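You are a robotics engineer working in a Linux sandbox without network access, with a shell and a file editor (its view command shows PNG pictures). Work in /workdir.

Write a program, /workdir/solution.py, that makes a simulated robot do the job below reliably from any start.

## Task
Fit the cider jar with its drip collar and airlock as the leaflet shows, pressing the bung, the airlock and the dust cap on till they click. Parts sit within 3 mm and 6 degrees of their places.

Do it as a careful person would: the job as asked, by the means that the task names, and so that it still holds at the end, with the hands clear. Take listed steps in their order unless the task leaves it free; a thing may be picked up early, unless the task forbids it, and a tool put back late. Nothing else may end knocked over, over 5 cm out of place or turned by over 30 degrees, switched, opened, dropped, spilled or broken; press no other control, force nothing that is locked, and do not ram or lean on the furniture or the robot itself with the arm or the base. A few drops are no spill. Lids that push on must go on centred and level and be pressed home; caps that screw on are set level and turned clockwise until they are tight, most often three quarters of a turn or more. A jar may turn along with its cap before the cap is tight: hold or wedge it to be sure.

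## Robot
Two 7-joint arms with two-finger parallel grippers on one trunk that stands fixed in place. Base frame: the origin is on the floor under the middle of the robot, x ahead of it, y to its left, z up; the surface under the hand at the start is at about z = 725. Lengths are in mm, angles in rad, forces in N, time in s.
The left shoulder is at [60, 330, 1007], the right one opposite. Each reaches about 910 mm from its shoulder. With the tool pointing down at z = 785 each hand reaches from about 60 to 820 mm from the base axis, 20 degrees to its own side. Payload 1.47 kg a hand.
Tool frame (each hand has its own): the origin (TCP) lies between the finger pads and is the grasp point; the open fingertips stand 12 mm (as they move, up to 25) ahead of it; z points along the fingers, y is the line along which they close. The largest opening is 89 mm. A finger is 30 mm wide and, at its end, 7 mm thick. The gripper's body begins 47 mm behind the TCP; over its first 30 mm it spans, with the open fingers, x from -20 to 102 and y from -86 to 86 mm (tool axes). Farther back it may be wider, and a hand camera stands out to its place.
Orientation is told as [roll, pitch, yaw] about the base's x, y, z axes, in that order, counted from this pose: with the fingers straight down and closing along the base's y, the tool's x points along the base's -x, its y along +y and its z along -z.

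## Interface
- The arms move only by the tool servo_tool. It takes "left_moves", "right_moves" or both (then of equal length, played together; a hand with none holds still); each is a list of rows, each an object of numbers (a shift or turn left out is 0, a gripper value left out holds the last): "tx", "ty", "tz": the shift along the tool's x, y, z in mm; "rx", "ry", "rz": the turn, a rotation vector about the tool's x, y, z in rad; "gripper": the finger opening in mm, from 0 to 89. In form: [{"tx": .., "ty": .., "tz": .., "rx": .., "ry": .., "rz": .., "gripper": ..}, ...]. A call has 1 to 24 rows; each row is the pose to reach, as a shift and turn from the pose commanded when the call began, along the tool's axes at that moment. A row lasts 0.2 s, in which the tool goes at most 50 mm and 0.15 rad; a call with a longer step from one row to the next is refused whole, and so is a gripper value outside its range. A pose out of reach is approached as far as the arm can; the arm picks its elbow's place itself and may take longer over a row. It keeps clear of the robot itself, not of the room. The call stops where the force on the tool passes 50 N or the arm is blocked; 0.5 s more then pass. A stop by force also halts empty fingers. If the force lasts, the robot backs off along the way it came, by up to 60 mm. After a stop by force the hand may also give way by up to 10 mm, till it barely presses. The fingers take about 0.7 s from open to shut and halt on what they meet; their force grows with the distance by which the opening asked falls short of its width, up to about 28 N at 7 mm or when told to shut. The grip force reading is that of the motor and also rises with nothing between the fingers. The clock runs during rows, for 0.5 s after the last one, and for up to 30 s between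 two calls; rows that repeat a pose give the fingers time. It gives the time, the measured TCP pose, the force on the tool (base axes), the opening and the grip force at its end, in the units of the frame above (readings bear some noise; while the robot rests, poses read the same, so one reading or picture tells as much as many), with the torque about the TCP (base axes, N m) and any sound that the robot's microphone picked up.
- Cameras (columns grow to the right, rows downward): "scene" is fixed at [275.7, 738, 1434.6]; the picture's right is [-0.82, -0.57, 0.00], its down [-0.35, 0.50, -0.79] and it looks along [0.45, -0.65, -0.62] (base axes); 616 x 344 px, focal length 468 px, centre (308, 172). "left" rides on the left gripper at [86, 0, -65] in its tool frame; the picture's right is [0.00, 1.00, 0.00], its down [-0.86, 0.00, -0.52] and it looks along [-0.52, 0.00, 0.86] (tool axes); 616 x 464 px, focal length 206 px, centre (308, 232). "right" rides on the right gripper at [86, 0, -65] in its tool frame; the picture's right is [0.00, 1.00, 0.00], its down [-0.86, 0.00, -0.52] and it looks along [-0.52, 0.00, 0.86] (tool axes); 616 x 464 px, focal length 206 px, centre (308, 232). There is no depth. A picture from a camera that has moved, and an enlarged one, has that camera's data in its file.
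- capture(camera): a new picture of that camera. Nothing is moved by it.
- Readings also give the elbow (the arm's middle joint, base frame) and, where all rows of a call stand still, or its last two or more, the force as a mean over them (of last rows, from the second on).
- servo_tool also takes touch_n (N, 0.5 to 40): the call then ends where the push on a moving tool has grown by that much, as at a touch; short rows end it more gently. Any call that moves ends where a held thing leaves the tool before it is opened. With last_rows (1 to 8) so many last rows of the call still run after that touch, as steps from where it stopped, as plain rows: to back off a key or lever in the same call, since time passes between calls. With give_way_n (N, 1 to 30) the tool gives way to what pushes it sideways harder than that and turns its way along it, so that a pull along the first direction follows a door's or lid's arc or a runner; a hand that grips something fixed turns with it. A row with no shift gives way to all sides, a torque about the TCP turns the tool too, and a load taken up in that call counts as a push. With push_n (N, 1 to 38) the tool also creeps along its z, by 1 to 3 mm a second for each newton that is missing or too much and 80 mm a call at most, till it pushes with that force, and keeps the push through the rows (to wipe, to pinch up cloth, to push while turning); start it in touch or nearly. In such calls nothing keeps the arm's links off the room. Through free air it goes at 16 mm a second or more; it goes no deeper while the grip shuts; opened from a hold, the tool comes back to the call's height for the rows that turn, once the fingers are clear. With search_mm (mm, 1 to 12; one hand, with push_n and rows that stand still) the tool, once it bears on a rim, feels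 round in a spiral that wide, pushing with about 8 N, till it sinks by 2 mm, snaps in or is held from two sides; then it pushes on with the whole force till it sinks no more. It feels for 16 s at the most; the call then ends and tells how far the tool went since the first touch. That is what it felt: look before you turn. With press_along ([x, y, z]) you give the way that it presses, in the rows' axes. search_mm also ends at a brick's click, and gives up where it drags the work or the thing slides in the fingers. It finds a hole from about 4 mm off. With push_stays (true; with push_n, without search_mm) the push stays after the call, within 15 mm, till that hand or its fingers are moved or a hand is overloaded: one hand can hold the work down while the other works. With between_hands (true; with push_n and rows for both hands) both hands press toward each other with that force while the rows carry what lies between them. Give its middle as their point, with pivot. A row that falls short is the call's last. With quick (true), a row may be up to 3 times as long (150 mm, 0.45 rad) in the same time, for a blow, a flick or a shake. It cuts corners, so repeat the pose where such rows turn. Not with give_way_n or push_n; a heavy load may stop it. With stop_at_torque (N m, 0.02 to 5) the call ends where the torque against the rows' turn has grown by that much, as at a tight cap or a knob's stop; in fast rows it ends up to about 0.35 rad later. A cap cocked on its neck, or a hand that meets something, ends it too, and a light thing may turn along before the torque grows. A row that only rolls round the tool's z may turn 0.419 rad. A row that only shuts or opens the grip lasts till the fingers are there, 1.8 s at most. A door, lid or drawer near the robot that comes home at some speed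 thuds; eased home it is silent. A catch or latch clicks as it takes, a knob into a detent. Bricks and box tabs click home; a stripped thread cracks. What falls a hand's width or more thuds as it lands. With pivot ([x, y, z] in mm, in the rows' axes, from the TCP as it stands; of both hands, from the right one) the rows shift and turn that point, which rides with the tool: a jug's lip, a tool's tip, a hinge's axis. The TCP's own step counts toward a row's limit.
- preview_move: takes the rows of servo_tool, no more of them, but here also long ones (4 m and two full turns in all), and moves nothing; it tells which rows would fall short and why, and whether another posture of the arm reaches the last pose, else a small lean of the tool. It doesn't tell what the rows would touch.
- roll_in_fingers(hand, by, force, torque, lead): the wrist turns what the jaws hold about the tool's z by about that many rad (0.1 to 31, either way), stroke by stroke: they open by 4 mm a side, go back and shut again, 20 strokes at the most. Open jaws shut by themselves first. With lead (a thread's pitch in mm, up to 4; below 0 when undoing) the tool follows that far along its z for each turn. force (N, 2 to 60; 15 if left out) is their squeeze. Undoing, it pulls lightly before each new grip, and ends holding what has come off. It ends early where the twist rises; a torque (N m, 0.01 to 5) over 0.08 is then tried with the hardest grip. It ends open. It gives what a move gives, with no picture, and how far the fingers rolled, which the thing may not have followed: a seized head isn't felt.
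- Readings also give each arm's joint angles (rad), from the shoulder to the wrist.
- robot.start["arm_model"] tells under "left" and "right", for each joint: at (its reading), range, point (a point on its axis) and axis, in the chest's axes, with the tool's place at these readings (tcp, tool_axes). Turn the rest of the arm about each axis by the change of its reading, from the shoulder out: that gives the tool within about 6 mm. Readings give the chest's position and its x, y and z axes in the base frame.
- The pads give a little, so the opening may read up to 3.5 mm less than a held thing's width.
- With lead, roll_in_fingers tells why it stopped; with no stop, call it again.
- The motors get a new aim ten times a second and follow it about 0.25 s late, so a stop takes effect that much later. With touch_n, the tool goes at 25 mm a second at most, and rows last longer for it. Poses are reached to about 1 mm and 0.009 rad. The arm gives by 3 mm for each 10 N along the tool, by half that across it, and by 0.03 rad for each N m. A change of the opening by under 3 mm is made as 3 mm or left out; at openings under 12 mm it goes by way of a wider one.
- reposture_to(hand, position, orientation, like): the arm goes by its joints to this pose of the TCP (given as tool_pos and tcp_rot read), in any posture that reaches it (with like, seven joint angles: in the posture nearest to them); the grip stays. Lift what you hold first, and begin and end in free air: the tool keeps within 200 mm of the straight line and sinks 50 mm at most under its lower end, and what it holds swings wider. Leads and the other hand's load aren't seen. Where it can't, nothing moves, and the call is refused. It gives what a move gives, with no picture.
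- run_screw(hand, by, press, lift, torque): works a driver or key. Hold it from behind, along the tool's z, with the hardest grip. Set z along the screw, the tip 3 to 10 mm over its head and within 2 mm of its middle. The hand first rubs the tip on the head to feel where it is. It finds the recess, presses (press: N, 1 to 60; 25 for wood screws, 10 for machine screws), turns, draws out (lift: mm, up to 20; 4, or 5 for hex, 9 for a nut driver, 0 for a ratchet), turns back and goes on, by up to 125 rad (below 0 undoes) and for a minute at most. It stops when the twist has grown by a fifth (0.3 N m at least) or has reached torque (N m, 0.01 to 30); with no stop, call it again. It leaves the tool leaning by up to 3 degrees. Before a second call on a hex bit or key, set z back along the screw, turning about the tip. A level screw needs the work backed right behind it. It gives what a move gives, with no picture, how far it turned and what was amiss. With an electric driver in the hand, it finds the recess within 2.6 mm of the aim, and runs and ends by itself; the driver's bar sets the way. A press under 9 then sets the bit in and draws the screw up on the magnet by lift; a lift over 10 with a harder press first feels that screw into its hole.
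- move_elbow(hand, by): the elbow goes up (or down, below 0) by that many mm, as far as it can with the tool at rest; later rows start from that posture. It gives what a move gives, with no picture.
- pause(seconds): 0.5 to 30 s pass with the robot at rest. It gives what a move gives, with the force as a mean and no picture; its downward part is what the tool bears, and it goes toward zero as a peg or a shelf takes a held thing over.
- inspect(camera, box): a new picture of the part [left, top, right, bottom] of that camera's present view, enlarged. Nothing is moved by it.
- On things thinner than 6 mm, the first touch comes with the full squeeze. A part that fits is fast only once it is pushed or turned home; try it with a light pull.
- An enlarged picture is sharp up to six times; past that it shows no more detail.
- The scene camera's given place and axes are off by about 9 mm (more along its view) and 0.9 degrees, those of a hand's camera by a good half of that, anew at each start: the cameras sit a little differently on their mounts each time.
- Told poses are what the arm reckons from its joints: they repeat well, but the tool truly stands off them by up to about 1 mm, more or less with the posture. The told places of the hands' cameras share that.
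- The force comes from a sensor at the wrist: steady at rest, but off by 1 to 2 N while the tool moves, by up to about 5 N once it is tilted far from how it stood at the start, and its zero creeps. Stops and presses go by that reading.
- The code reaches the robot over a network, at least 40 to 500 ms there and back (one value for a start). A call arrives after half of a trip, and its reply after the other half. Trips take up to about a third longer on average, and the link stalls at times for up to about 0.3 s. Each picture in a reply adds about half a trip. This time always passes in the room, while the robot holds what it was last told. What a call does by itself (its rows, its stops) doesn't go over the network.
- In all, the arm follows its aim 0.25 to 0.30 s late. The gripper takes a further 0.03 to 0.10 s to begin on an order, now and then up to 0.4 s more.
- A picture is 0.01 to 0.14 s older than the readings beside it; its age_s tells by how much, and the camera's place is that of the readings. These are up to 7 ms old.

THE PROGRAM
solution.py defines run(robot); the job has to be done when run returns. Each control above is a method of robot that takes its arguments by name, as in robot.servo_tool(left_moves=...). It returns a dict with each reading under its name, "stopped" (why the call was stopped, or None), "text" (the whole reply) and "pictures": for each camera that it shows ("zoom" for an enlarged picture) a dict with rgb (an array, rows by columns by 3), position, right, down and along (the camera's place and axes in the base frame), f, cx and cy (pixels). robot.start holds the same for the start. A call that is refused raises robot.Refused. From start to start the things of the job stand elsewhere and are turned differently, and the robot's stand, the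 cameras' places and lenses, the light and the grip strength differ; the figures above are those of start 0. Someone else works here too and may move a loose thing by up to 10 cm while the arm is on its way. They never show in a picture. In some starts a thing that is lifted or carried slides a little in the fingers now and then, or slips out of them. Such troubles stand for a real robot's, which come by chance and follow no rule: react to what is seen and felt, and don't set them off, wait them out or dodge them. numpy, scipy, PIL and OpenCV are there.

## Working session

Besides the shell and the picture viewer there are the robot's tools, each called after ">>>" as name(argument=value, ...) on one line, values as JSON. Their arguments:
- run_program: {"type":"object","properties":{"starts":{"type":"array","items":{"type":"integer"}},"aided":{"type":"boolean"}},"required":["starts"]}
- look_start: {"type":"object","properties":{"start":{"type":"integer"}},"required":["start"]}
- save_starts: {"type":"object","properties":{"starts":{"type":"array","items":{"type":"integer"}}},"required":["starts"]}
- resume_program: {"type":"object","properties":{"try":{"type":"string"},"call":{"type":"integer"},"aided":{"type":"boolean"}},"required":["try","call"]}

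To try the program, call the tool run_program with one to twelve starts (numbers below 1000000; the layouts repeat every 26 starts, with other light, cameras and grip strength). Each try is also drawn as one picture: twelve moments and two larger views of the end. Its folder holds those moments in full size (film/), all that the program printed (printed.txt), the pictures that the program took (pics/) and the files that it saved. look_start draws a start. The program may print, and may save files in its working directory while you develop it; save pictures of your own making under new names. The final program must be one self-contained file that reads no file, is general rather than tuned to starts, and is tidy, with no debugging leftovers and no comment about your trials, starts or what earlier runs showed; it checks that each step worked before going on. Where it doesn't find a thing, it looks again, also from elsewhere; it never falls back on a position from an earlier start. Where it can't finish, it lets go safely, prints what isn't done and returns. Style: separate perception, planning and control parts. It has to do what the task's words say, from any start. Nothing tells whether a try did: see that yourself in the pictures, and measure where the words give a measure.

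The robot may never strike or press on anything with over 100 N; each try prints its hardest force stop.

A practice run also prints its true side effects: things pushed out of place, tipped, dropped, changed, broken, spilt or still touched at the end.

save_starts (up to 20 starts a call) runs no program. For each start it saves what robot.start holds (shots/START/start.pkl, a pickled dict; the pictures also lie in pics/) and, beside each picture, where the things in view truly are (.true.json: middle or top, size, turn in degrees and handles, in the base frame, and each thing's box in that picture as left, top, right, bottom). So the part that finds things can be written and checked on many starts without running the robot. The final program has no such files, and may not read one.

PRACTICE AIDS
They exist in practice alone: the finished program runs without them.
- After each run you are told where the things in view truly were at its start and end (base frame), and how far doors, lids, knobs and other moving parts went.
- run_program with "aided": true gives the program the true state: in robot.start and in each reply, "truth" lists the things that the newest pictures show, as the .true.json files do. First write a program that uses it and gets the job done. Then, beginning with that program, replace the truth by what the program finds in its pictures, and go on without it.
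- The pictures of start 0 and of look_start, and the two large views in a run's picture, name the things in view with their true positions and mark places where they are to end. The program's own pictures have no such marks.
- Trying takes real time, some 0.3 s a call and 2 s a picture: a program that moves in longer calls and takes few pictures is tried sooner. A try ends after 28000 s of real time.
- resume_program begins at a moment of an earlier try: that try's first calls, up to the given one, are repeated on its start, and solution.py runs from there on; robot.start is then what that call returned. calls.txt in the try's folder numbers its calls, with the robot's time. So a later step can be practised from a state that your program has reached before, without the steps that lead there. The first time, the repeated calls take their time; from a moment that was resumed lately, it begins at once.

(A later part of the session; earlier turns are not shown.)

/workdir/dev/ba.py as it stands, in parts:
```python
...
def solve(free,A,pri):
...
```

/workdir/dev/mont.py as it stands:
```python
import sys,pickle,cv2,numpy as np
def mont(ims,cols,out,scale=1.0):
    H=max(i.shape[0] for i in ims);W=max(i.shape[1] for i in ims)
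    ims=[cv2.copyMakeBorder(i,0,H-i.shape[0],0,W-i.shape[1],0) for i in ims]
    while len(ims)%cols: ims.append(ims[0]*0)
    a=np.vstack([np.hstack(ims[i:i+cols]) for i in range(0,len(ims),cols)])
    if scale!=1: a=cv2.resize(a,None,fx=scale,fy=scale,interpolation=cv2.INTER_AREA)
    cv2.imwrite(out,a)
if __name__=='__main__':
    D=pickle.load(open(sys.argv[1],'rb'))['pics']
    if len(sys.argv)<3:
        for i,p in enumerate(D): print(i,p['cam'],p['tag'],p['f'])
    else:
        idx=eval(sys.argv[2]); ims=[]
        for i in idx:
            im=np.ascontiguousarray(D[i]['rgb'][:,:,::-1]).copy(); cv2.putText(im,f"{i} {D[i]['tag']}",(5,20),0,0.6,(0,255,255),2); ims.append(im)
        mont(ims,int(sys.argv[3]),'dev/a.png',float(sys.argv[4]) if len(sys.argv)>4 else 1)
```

>>> run_program(starts=[22], aided=true)

```text
start 22: the program ran to its end; ended at 60 s after 51 calls; force stops 0; side effects: none; picture: runs/005_start22/film.png
truly, at the start (base frame, mm): cider jar middle [522.0, 83.0, 807.0], turned -107.0 degrees; drip collar middle [634.0, 339.0, 733.0], turned -73.0 degrees; float middle [744.0, 15.0, 745.0], turned 145.0 degrees; bung middle [603.0, 248.0, 742.0], turned -81.0 degrees; airlock middle [588.0, -172.0, 743.0], turned 4.0 degrees; dust cap middle [607.0, -55.0, 732.0], turned -107.0 degrees; airlock holder middle [690.0, -90.0, 739.0], turned -90.0 degrees
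truly, at the end (base frame, mm): cider jar middle [522.0, 83.0, 807.0], turned -107.0 degrees; drip collar middle [634.0, 339.0, 733.0], turned -73.0 degrees; float middle [744.0, 15.0, 745.0], turned 145.0 degrees; bung middle [603.0, 248.0, 742.0], turned -81.0 degrees; airlock middle [588.0, -172.0, 743.0], turned 4.0 degrees; dust cap middle [607.0, -55.0, 732.0], turned -107.0 degrees; airlock holder middle [690.0, -90.0, 739.0], turned -90.0 degrees; perry bottle middle [970.0, -360.0, 855.0], turned -105.0 degrees
left -2.67 -> [0.379, -0.246, 0.033, 2.077, 0.01, 1.311, -0.028] [0.002, -0.002, 2.706]
right -2.44 -> [1.011, -0.279, -0.51, 1.988, -0.138, 1.403, 0.103] [0.0, -0.003, -2.704]
right go [ 450 -330  950] err [ 0.7 -0.5  0. ] 0.0026 q [0.436, -0.648, -0.553, 2.834, -0.792, 0.356, 0.555] el [-56.0, -414.9, 1268.0] F [0.7, 0.2, 0.6] w 88.8 
left go [450 400 950] err [-0.1  0.  -0.1] 0.0032 q [0.089, -0.586, -0.354, 2.857, -0.159, 0.258, -0.127] el [-59.0, 358.9, 1277.9] F [-0.7, -1.0, -0.9] w 88.8 
left grip 89 -> 88.8 0.1 [-0.7, -1.1, -1.1] 
left grip 58 -> 58.0 0.1 [-0.5, -1.1, -1.0] 
left grip 37 -> 36.8 0.0 [-0.8, -1.0, -1.1] 
left grip 15 -> 14.8 0.1 [-0.7, -1.0, -0.9] 
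left grip 89 -> 88.8 0.1 [-0.6, -0.9, -1.1] 
right grip 89 -> 88.8 0.0 [0.2, -0.1, 0.3] 
right grip 58 -> 58.0 0.1 [0.3, -0.1, 0.4] 
right grip 37 -> 36.8 0.1 [0.2, 0.0, 0.3] 
right grip 15 -> 14.8 0.1 [0.3, -0.1, 0.3] 
right grip 89 -> 88.8 0.0 [0.2, -0.1, 0.5] 
right go [ 720 -240  860] err [ 0.2 -0.1 -0.3] 0.0031 q [0.356, 0.569, -0.368, 2.011, -0.679, -0.284, 0.759] el [253.0, -278.0, 1228.0] F [0.2, -0.1, 0.8] w 88.8 
left go [ 556.27   51.09 1067.19] err [-0.47  0.31  0.51] 0.003 q [2.11, -1.621, -1.45, 2.073, -0.093, 0.586, -1.414] el [255.0, 555.0, 999.1] F [-0.1, 2.4, -0.3] w 88.8 
right go [ 720 -240  900] err [ 0.4 -0.2  0.1] 0.0088 q [0.806, 0.92, -0.845, 2.124, -0.099, -0.988, 0.695] el [263.8, -174.1, 1156.8] F [0.1, -0.6, 1.0] w 88.8 
right go [ 640 -200  900] err [-0.6  0.6 -0.1] 0.0004 q [-0.173, 0.524, 0.494, 1.593, -0.271, 1.093, 0.29] el [248.0, -338.0, 1238.2] F [-0.2, 0.1, 0.2] w 88.8 
right grip 37 -> 36.8 0.0 [-0.1, 0.1, 0.1] 
right go [ 600 -200  950] err [0.4 0.6 0.9] 0.0031 q [-0.801, 0.255, 0.962, 2.019, 0.339, 0.756, -1.3] el [162.9, -373.9, 1282.9] F [0.0, 0.1, 0.4] w 36.8
```

```bash
cd /workdir; cat > dev/arm1.py <<'E'
import pickle,cv2,numpy as np,sys
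sys.path.insert(0,'dev');from mont import mont
from scipy.spatial.transform import Rotation as Ro
D=pickle.load(open('runs/005_start22/data.pkl','rb'))['pics']
def frames(h,q):
    s=1 if h=='right' else -1
    p=np.array([60,-330.*s,1007]);R=np.eye(3);F=[]
    for i,(t,ax) in enumerate(zip([(0,0,0),(0,0,0),(0,0,0),(52.5,0,293),(-77.5,0,342.5),(0,0,0),(-76,0,97)],'zyzyzyz')):
        p=p+R@np.array(t,float);R=R@Ro.from_euler(ax,q[i]*(s if ax=='z' else 1)).as_matrix();F.append((p,R))
    F.append((p+R@[0,0,150],R@np.diag([-1,-1,1])));return F
S=[(2,(0,0,z),55) for z in(0,100,200)]+[(3,(0,0,0),70),(3,(-77,0,90),55),(4,(0,0,-170),50),(4,(0,0,-90),50),(4,(0,0,0),50),(5,(-76,0,0),50),(5,(-76,0,70),42),(7,(0,0,-110),42),(7,(0,0,-70),30),(7,(86,0,-75),18),(7,(0,0,0),5)]
ims=[]
for d in D:
    if d['tag']!='arm':continue
    im=cv2.resize(d['rgb'][:,:,::-1],None,fx=2,fy=2);F=frames('right',d['state']['right_joint angles']);print(F[7][0].round(1),d['state']['right_tool_pos'])
    A=np.array([d['right'],d['down'],d['along']])
    for k,c,r in S:
        Y=A@(F[k][0]+F[k][1]@np.array(c,float)-d['position'])
        if Y[2]>50: cv2.circle(im,(int(2*(d['cx']+d['f']*Y[0]/Y[2])),int(2*(d['cy']+d['f']*Y[1]/Y[2]))),int(2*r*d['f']/Y[2]),(0,0,255),1)
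    ims.append(im[:688,500:] if d['cam']=='scene' else im[0:688,200:932])
mont(ims,4,'dev/b.png',0.65)
E
python3 dev/arm1.py; python3 dev/mont.py runs/005_start22/data.pkl "[0,1,2,3,4,8]" 3 1
```

```text
[ 719.9 -240.3  859.2] [720.1, -240.4, 860.0]
[ 720.2 -240.2  860.5] [720.1, -240.2, 860.2]
[ 720.7 -240.   901.1] [720.4, -240.2, 900.2]
[ 720.7 -240.   901.1] [720.4, -240.2, 900.2]
[ 639.7 -200.3  899.2] [639.7, -199.7, 899.8]
[ 639.7 -200.3  899.2] [639.7, -199.7, 899.8]
[ 599.9 -198.5  950.3] [600.3, -199.5, 950.5]
[ 599.9 -198.5  950.3] [600.3, -199.5, 950.5]
```

View /workdir/dev/a.png

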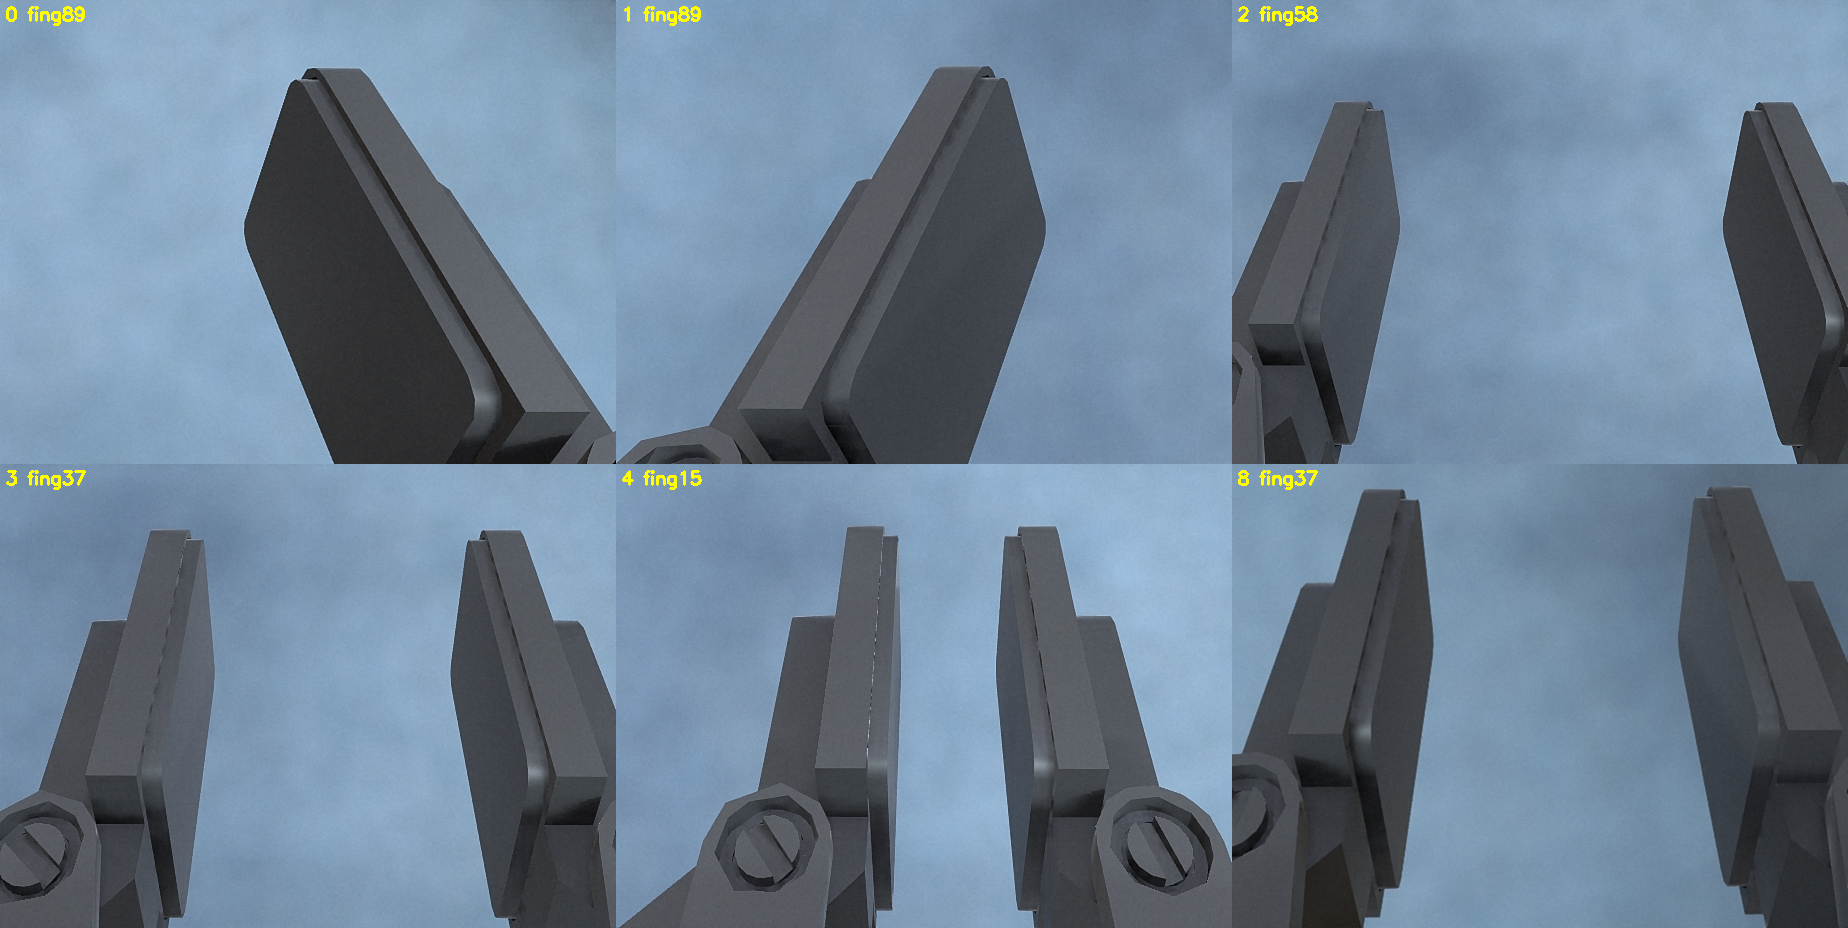

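View /workdir/dev/b.png

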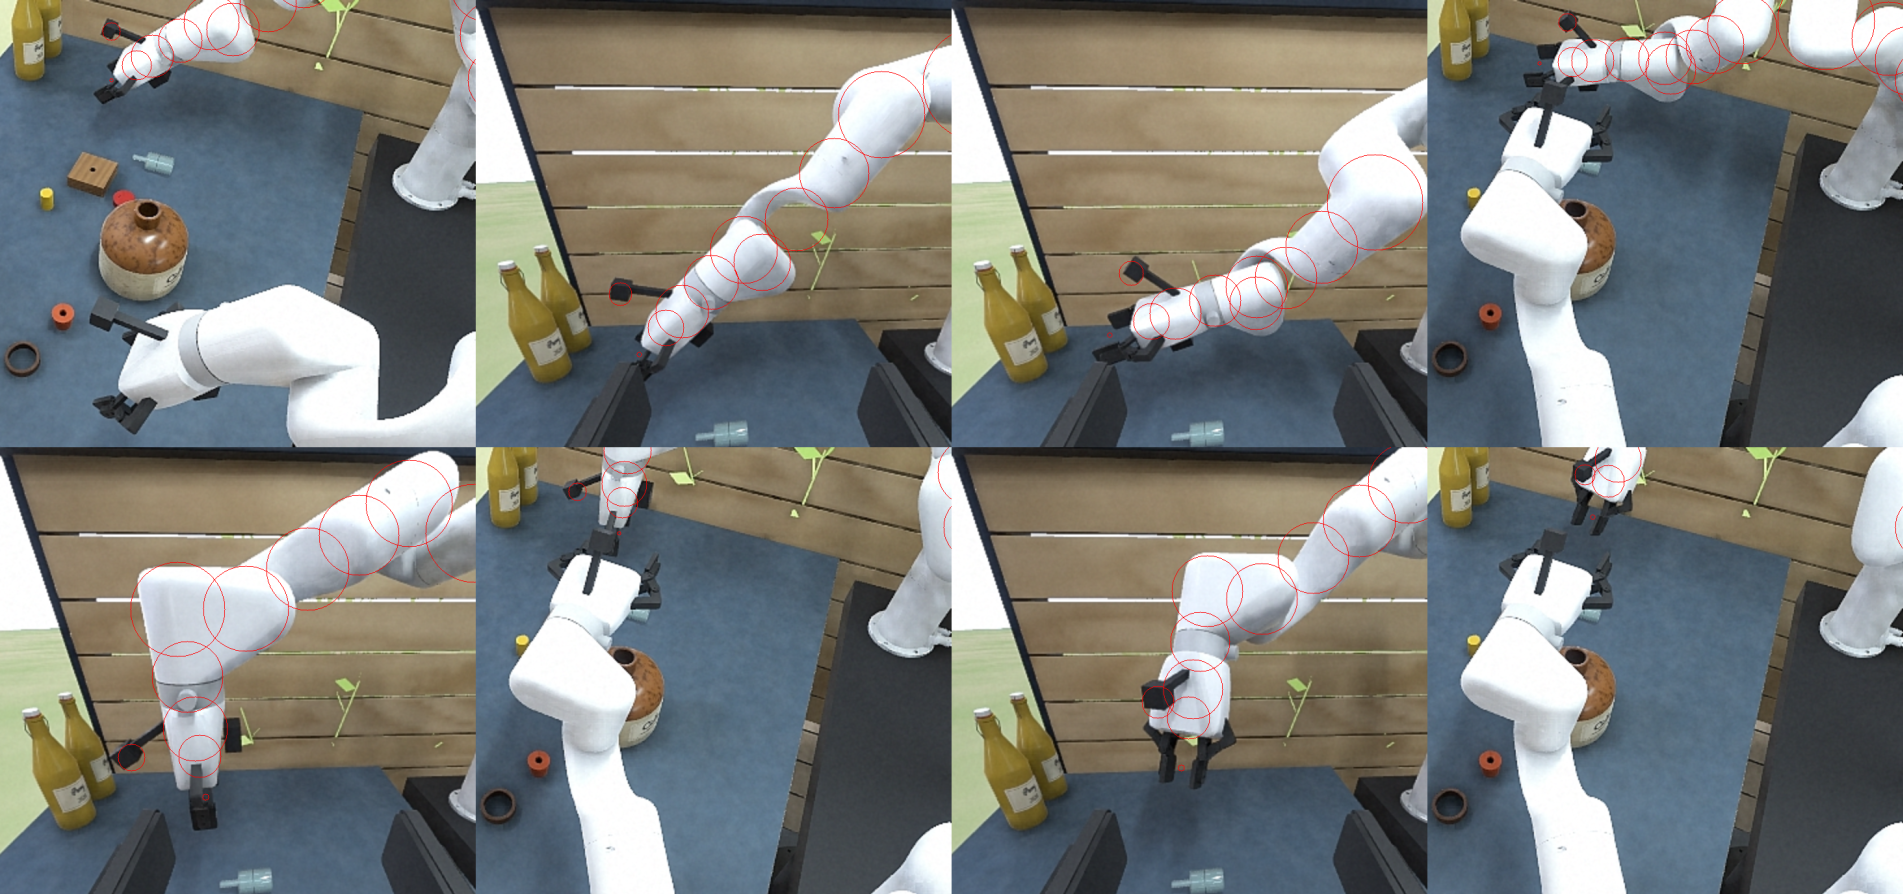

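```bash
cd /workdir; cat > dev/fing.py <<'E'
import pickle,cv2,numpy as np,sys
sys.path.insert(0,'dev');from mont import mont
from scipy.ndimage import map_coordinates,gaussian_filter
from scipy.optimize import least_squares
from scipy.spatial.transform import Rotation as Ro
np.set_printoptions(precision=2,suppress=True,linewidth=170)
D=[d for d in pickle.load(open('runs/005_start22/data.pkl','rb'))['pics'] if d['tag'].startswith('fing')]
B=pickle.load(open('dev/ba22.pkl','rb'))
DOWN=np.diag([-1.,1,-1])
for d in D[::2]:
    h=d['cam'];R=Ro.from_euler('xyz',d['state'][h+'_tcp_rot']).as_matrix()@DOWN
    print(R.T@(d['position']-d['state'][h+'_tool_pos']),np.round(R.T@d['along'],4).tolist())
A0=np.array([[0,1,0],[-.8564,0,-.5163],[-.5163,0,.8564]])
def tip(w): return 12-42.04+np.sqrt(55**2-(35.465-(88.9-w)/2)**2)
P={k:B[k] for k in 'lx ly lz la lb lc rx ry rz ra rb rc'.split()};P.update(lf=0,rf=0,px=14,pz=-1,py=0,fx=15.5,fy=7,cz=-1,bz=-38,L=55,y0=35.465)
def cam(d,p):
    k=d['cam'][0];t=np.array([p[k+'x'],p[k+'y'],p[k+'z']]);w=np.radians([p[k+'a'],p[k+'b'],p[k+'c']])
    return np.array([86,0,-65])+A0.T@t,Ro.from_rotvec(w).as_matrix().T@A0,d['f']*(1+p[k+'f']/100)
def proj(c,d,X):
    Y=(X-c[0])@c[1].T; return Y[:,:2]/Y[:,2:]*c[2]+[d['cx']-.5,d['cy']-.5]
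def edges(d,p):
    w=d['state'][d['cam']+'_gripper_width']+0.1;X=[];T=[]
    tz=12-np.sqrt(p['L']**2-p['y0']**2)+np.sqrt(p['L']**2-(p['y0']-(88.9-w)/2)**2)
    for s in(1,-1):
        for a,b,n in [((-p['px'],p['py'],-6),(-p['px'],p['py'],-32),16),((-10,p['py'],p['pz']),(10,p['py'],p['pz']),14),((p['fx'],p['fy'],-5),(p['fx'],p['fy'],-14),10),((p['fx']-1,3,p['cz']),(p['fx']-1,6,p['cz']),8),((p['fx'],3,p['bz']),(p['fx'],6,p['bz']),6)]:
            L=(np.linspace(a,b,n)+[0,w/2,tz])*[1,s,1];X.append(L);T.append(np.tile(L[1]-L[0],(n,1)))
    return np.vstack(X),np.vstack(T)
def samp(im,U): return np.stack([map_coordinates(im[...,k],[U[...,1],U[...,0]],order=1,mode='nearest') for k in range(3)],-1)
for d in D: d['im']=gaussian_filter(d['rgb'].astype(np.float32),(1,1,0))
def assoc(d,w):
    c=cam(d,P);X,T=edges(d,P);U=proj(c,d,X);N=proj(c,d,X+T*.1)-U;N=N[:,::-1]*[1,-1];N/=np.linalg.norm(N,axis=1)[:,None]
    I=np.where((U>10).all(1)&(U<[606,454]).all(1))[0];U=U[I];N=N[I]
    t=np.arange(-w,w+.1,.25);v=samp(d['im'],U[:,None]+N[:,None]*t[None,:,None]);m=np.linalg.norm(np.gradient(v,axis=1),axis=-1)*4
    j=m.argmax(1);g=(j>0)&(j<len(t)-1)&(m.max(1)>3);return I[g],(U+N*t[j][:,None])[g],N[g]
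keys=list(P);pri={k:(B[k],.2 if k[1] in 'xyz' else .04) for k in 'lx ly lz la lb lc'.split()};pri.update({k:(B[k],2 if k[1] in 'xyz' else .4) for k in 'rx ry rz ra rb rc'.split()});pri.update(lf=(0,.2),rf=(0,1),L=(55,.1),y0=(35.465,.5))
for w in (20,14,8,4,3):
    A=[assoc(d,w) for d in D]
    def res(x):
        p=dict(zip(keys,x));return np.concatenate([((proj(cam(d,p),d,edges(d,p)[0][I])-V)*N).sum(1)*.5 for d,(I,V,N) in zip(D,A)]+[[(p[k]-v)/s for k,(v,s) in pri.items()]])
    s=least_squares(res,[P[k] for k in keys],loss='soft_l1');P=dict(zip(keys,s.x));print(np.sqrt((s.fun**2).mean())*2)
print({k:round(float(v),2) for k,v in P.items()})
ims=[]
for d in D:
    im=d['rgb'][:,:,::-1].copy()
    for u in proj(cam(d,P),d,edges(d,P)[0]): cv2.circle(im,tuple(np.round(u).astype(int)),1,(0,255,0),-1)
    ims.append(im)
mont([ims[i] for i in (0,2,8)],3,'dev/a.png')
E
python3 dev/fing.py
```

```text
[ 86.45  -0.38 -65.08] [-0.5174, 0.0004, 0.8557]
[ 86.45  -0.38 -65.08] [-0.5174, 0.0004, 0.8557]
[ 86.45  -0.38 -65.08] [-0.5174, 0.0004, 0.8557]
[ 86.73   0.76 -63.72] [-0.5167, 0.0014, 0.8562]
[ 86.67   0.76 -63.64] [-0.5167, 0.0014, 0.8562]
3.1412880511814296
0.554098733919897
0.5551042810005516
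0.5463032144948728
0.5063945490391856
{'lx': -3.29, 'ly': -0.47, 'lz': -0.02, 'la': 0.29, 'lb': -0.16, 'lc': -0.07, 'rx': -2.16, 'ry': 5.13, 'rz': 4.29, 'ra': -0.06, 'rb': 0.13, 'rc': 0.37, 'lf': -0.03, 'rf': 0.44, 'px': 15.25, 'pz': -1.04, 'py': 0.07, 'fx': 15.45, 'fy': 7.04, 'cz': -1.22, 'bz': -39.85, 'L': 54.99, 'y0': 35.59}
```

View /workdir/dev/a.png

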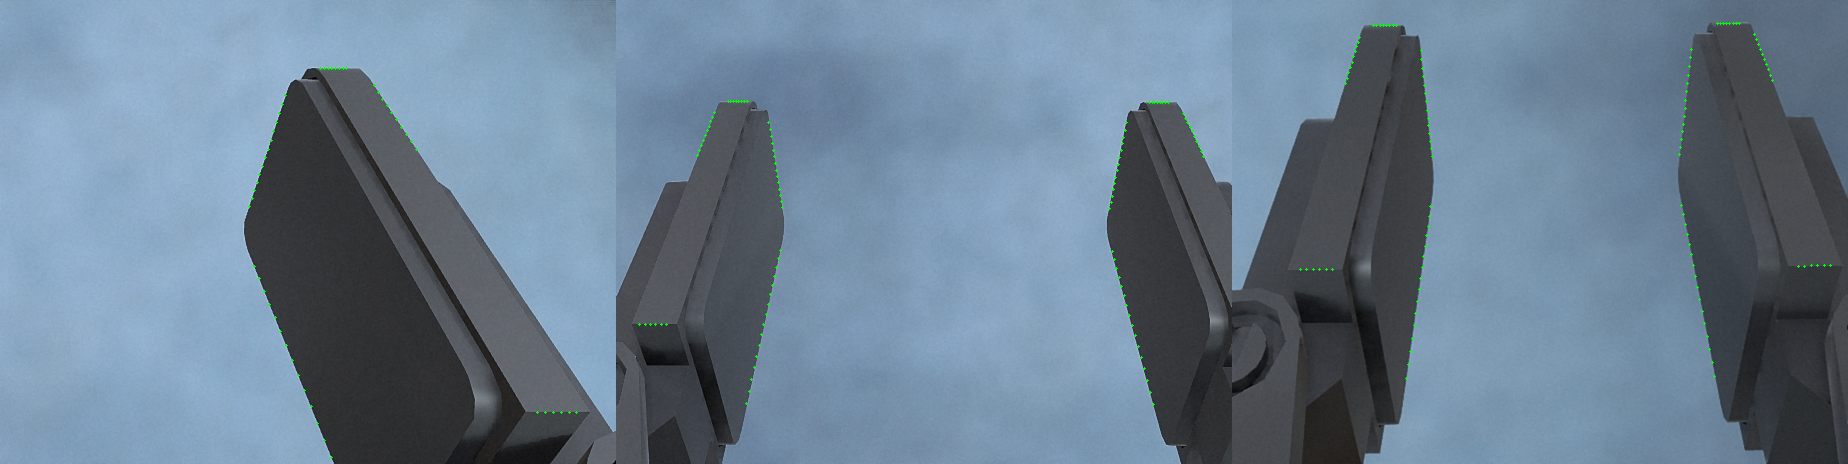

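```bash
cd /workdir; cat > dev/t1.py <<'E'
import pickle,numpy as np
from scipy.spatial.transform import Rotation as Ro
np.set_printoptions(precision=2,suppress=True,linewidth=170)
DOWN=np.diag([-1.,1,-1]);A0=np.array([[0,1,0],[-.8564,0,-.5163],[-.5163,0,.8564]])
for f in ('004','005'):
  for d in pickle.load(open(f'runs/{f}_start22/data.pkl','rb'))['pics']:
    h=d['cam']
    if h=='scene':continue
    R=Ro.from_euler('xyz',d['state'][h+'_tcp_rot']).as_matrix()@DOWN
    A=np.array([d['right'],d['down'],d['along']]);Rc=A.T@A0
    o=R.T@(d['position']-d['state'][h+'_tool_pos'])-[86,0,-65]
    print(f,h,d['tag'],o,R@o,Ro.from_matrix(R.T@Rc).as_rotvec()*1000,d['age_s'])
E
python3 dev/t1.py | awk 'NR%2==1'
```

```text
004 left drip collar [ 0.57 -0.25 -0.02] [0.47 0.27 0.31] [-0.81 -1.61 -1.41] 0.025
004 left drip collar [ 0.74 -0.44 -0.15] [0.35 0.78 0.14] [-0.42 -0.67 -1.29] 0.022
004 left bung [ 0.67 -1.41 -0.08] [0.73 1.31 0.41] [-0.23 -1.95 -3.21] 0.048
004 left bung [ 0.68  0.09 -0.75] [0.64 0.22 0.76] [ 0.52 -1.05 -0.87] 0.023
004 left cider jar [ 0.1  -0.29 -0.03] [0.2  0.23 0.07] [-1.53 -0.62 -1.16] 0.046
004 left cider jar [ 0.3  -0.52 -0.14] [0.19 0.48 0.33] [ 1.63  0.97 -0.93] 0.02
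004 left cider jar [-0.12 -0.75 -0.18] [-0.2   0.74  0.17] [-2.05  0.14 -1.47] 0.043
004 left cider jar [-0.06 -0.12 -0.28] [0.07 0.17 0.25] [ 0.58 -0.13 -2.21] 0.046
004 right dust cap [-0.13  1.42  1.07] [ 1.02 -1.06 -1.  ] [-2.18  1.   -1.32] 0.033
004 right dust cap [1.76 0.72 0.68] [ 1.9  -0.6  -0.32] [ 0.73  0.22 -2.35] 0.042
004 right airlock [0.8  1.21 1.31] [ 1.65 -0.78 -0.71] [-0.51 -0.92 -0.93] 0.044
004 right airlock [1.27 0.63 1.43] [ 1.45 -0.8  -1.16] [-0.63  1.33 -1.3 ] 0.017
004 right float [0.39 0.98 0.47] [ 0.95 -0.61 -0.2 ] [-1.38  1.27 -0.64] 0.035
004 right float [1.25 1.2  1.21] [ 1.59 -1.06 -0.89] [-0.74 -0.61 -1.28] 0.026
005 left fing89 [ 0.45 -0.38 -0.08] [0.33 0.38 0.33] [ 0.94 -1.33 -2.3 ] 0.025
005 left fing58 [ 0.45 -0.38 -0.08] [0.33 0.38 0.33] [ 0.95 -1.34 -2.23] 0.017
005 left fing15 [ 0.45 -0.38 -0.08] [0.33 0.38 0.33] [ 0.94 -1.33 -2.3 ] 0.04
005 right fing89 [0.73 0.76 1.28] [ 1.33 -0.75 -0.64] [-0.32 -0.44 -2.18] 0.043
005 right fing37 [0.67 0.76 1.36] [ 1.33 -0.75 -0.74] [-0.32 -0.44 -2.18] 0.022
005 left arm [ 0.77  0.   -0.04] [-0.    0.07  0.77] [1.24 0.57 0.27] 0.033
005 left arm [ 0.77  0.   -0.04] [-0.    0.07  0.77] [1.21 0.48 0.36] 0.027
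```

```bash
cd /workdir; cat > dev/t2.py <<'E'
import pickle,numpy as np
from scipy.spatial.transform import Rotation as Ro
np.set_printoptions(precision=2,suppress=True,linewidth=170)
def frames(h,q):
    s=1 if h=='right' else -1
    p=np.array([60,-330.*s,1007]);R=np.eye(3);F=[]
    for i,(t,ax) in enumerate(zip([(0,0,0),(0,0,0),(0,0,0),(52.5,0,293),(-77.5,0,342.5),(0,0,0),(-76,0,97)],'zyzyzyz')):
        p=p+R@np.array(t,float);R=R@Ro.from_euler(ax,q[i]*(s if ax=='z' else 1)).as_matrix();F.append((p,R,R[:,2]*s if ax=='z' else R[:,1]))
    F.append((p+R@[0,0,150],R@np.diag([-1,-1,1])));return F
def track(h,q,p1,R1,n=30):
    q=np.array(q);p0,R0=frames(h,q)[7];w=Ro.from_matrix(R0.T@R1).as_rotvec()
    for k in list(range(1,n+1))+[n,n]:
        F=frames(h,q);p,R=F[7]
        e=np.r_[(p0+(p1-p0)*k/n-p)/1000,Ro.from_matrix(R0@Ro.from_rotvec(w*k/n).as_matrix()@R.T).as_rotvec()]
        J=np.array([np.r_[np.cross(a,p-o)/1000,a] for o,_,a in F[:7]]).T
        q=q+J.T@np.linalg.solve(J@J.T+1e-5*np.eye(6),e)
    return q
for f in ('004','005'):
  L=pickle.load(open(f'runs/{f}_start22/data.pkl','rb'))['log'];last={}
  for h,p,R,q in L:
    if h in last:
        qp=track(h,last[h],p,R);print(h[0],np.array(q),'diff',qp-q,'el',round(np.linalg.norm(frames(h,qp)[3][0]-frames(h,q)[3][0])))
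    last[h]=q
E
python3 dev/t2.py
```

```text
l [ 0.03  0.24 -0.02  2.44  0.15 -0.08 -0.12] diff [ 0.   -0.    0.   -0.    0.02  0.   -0.02] el 0
l [-0.77  0.9   0.35  2.55 -0.64 -1.22 -0.42] diff [ 0.1  -0.02 -0.09 -0.01 -0.   -0.04  0.08] el 21
l [ 0.24  0.56 -0.32  1.69  0.21  0.93  0.45] diff [ 0.03  0.   -0.03 -0.    0.02  0.   -0.01] el 4
l [ 0.23  0.41 -0.35  1.43  0.14  1.33  0.49] diff [ 0.01  0.   -0.01 -0.    0.01  0.   -0.  ] el 1
l [ 0.21  0.16 -0.03  2.53  0.15 -0.08 -0.12] diff [ 0.   -0.    0.    0.    0.04 -0.   -0.03] el 1
l [-0.7   0.88  0.41  2.65 -0.66 -1.23 -0.49] diff [ 0.12 -0.02 -0.11 -0.01 -0.01 -0.06  0.08] el 26
l [ 0.44  0.46 -0.35  1.81  0.2   0.9   0.45] diff [ 0.02  0.01 -0.02 -0.01  0.02  0.01 -0.01] el 3
l [ 0.45  0.32 -0.37  1.57  0.12  1.28  0.51] diff [ 0.01 -0.   -0.02  0.    0.01 -0.   -0.  ] el 1
l [ 0.72 -0.29 -0.23  2.48 -0.14  0.41  0.1 ] diff [-0.03  0.    0.03  0.    0.01 -0.01 -0.01] el 3
l [ 0.17  0.27  0.33  2.98  0.02 -1.4  -0.09] diff [ 0.03  0.   -0.03 -0.    0.   -0.01  0.01] el 3
l [-0.31  0.31  0.91  1.7  -0.26  1.25  0.76] diff [ 0.02  0.   -0.02 -0.01  0.    0.01 -0.01] el 2
l [-0.65 -0.01  1.03  2.02  0.3   0.96 -1.07] diff [-0.06 -0.    0.06  0.    0.01  0.   -0.  ] el 1
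l [-0.65 -0.02  1.03  2.02  0.3   0.96 -1.07] diff [-0. -0.  0. -0.  0.  0. -0.] el 0
l [-0.97 -0.87  0.33  2.52  0.47  1.25 -0.83] diff [-0.01 -0.    0.01 -0.    0.01  0.   -0.  ] el 3
r [ 0.46 -1.1  -0.7   2.64 -0.67  1.2   0.16] diff [ 0.   -0.   -0.01  0.    0.   -0.   -0.  ] el 1
r [ 1.11  0.36 -0.56  2.21  0.96  0.14 -0.75] diff [ 0.15  0.05 -0.16 -0.02  0.13  0.05 -0.09] el 20
r [ 1.54  0.48 -1.    2.5   3.05  0.72 -2.66] diff [-0.1  -0.06  0.09 -0.    0.01 -0.01 -0.07] el 21
r [ 1.38  0.87 -1.14  1.72  0.89  0.95 -0.1 ] diff [-0.96  0.36  1.63 -1.26  1.68 -2.29 -2.46] el 217
r [ 1.41  0.71 -1.29  1.53  0.69  1.22  0.  ] diff [ 0.    0.01 -0.01 -0.    0.01  0.01 -0.01] el 3
r [ 1.54  0.31 -1.13  2.4   1.21  0.18 -0.94] diff [-0.03 -0.02  0.03  0.   -0.03 -0.01  0.02] el 7
r [ 1.86  0.62 -1.37  2.72  3.02  0.78 -2.42] diff [ 0.02  0.06  0.    0.   -0.01  0.    0.06] el 19
r [ 1.44  0.79 -1.31  1.97  0.9   0.92 -0.16] diff [-1.44  0.03  1.96 -0.71  1.59 -1.99 -2.15] el 243
r [ 1.54  0.68 -1.55  1.8   0.71  1.18 -0.06] diff [-0.   -0.    0.01 -0.01 -0.01  0.    0.  ] el 1
r [ 1.15  0.94 -0.91  1.51  1.15  0.62 -0.65] diff [ 0.01  0.01 -0.02 -0.    0.02  0.01 -0.01] el 3
r [ 1.38  0.93 -0.96  1.92  2.82  0.54 -2.14] diff [ 0.01  0.02 -0.02  0.   -0.01  0.01  0.03] el 6
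r [ 0.71  1.24 -0.81  0.58  0.71  1.26  0.23] diff [ 0.01 -0.15  0.23  0.21 -0.25 -0.08  0.01] el 38
r [ 0.64  1.24 -0.72  0.43  0.62  1.35  0.28] diff [-0.62  1.01  0.64 -2.36 -0.41  1.16  0.3 ] el 324
r [ 0.36  0.57 -0.37  2.01 -0.68 -0.28  0.76] diff [ 0.03  0.01 -0.05 -0.03 -0.15 -0.    0.16] el 3
l [ 2.11 -1.62 -1.45  2.07 -0.09  0.59 -1.41] diff [ 0.  0. -0. -0. -0.  0.  0.] el 1
r [ 0.81  0.92 -0.84  2.12 -0.1  -0.99  0.69] diff [-0.07 -0.05  0.11  0.    0.04 -0.   -0.12] el 20
r [-0.17  0.52  0.49  1.59 -0.27  1.09  0.29] diff [-0.02  0.01  0.02 -0.   -0.01  0.01  0.01] el 3
r [-0.8   0.26  0.96  2.02  0.34  0.76 -1.3 ] diff [-0.02  0.01  0.03  0.   -0.02 -0.    0.01] el 3
```

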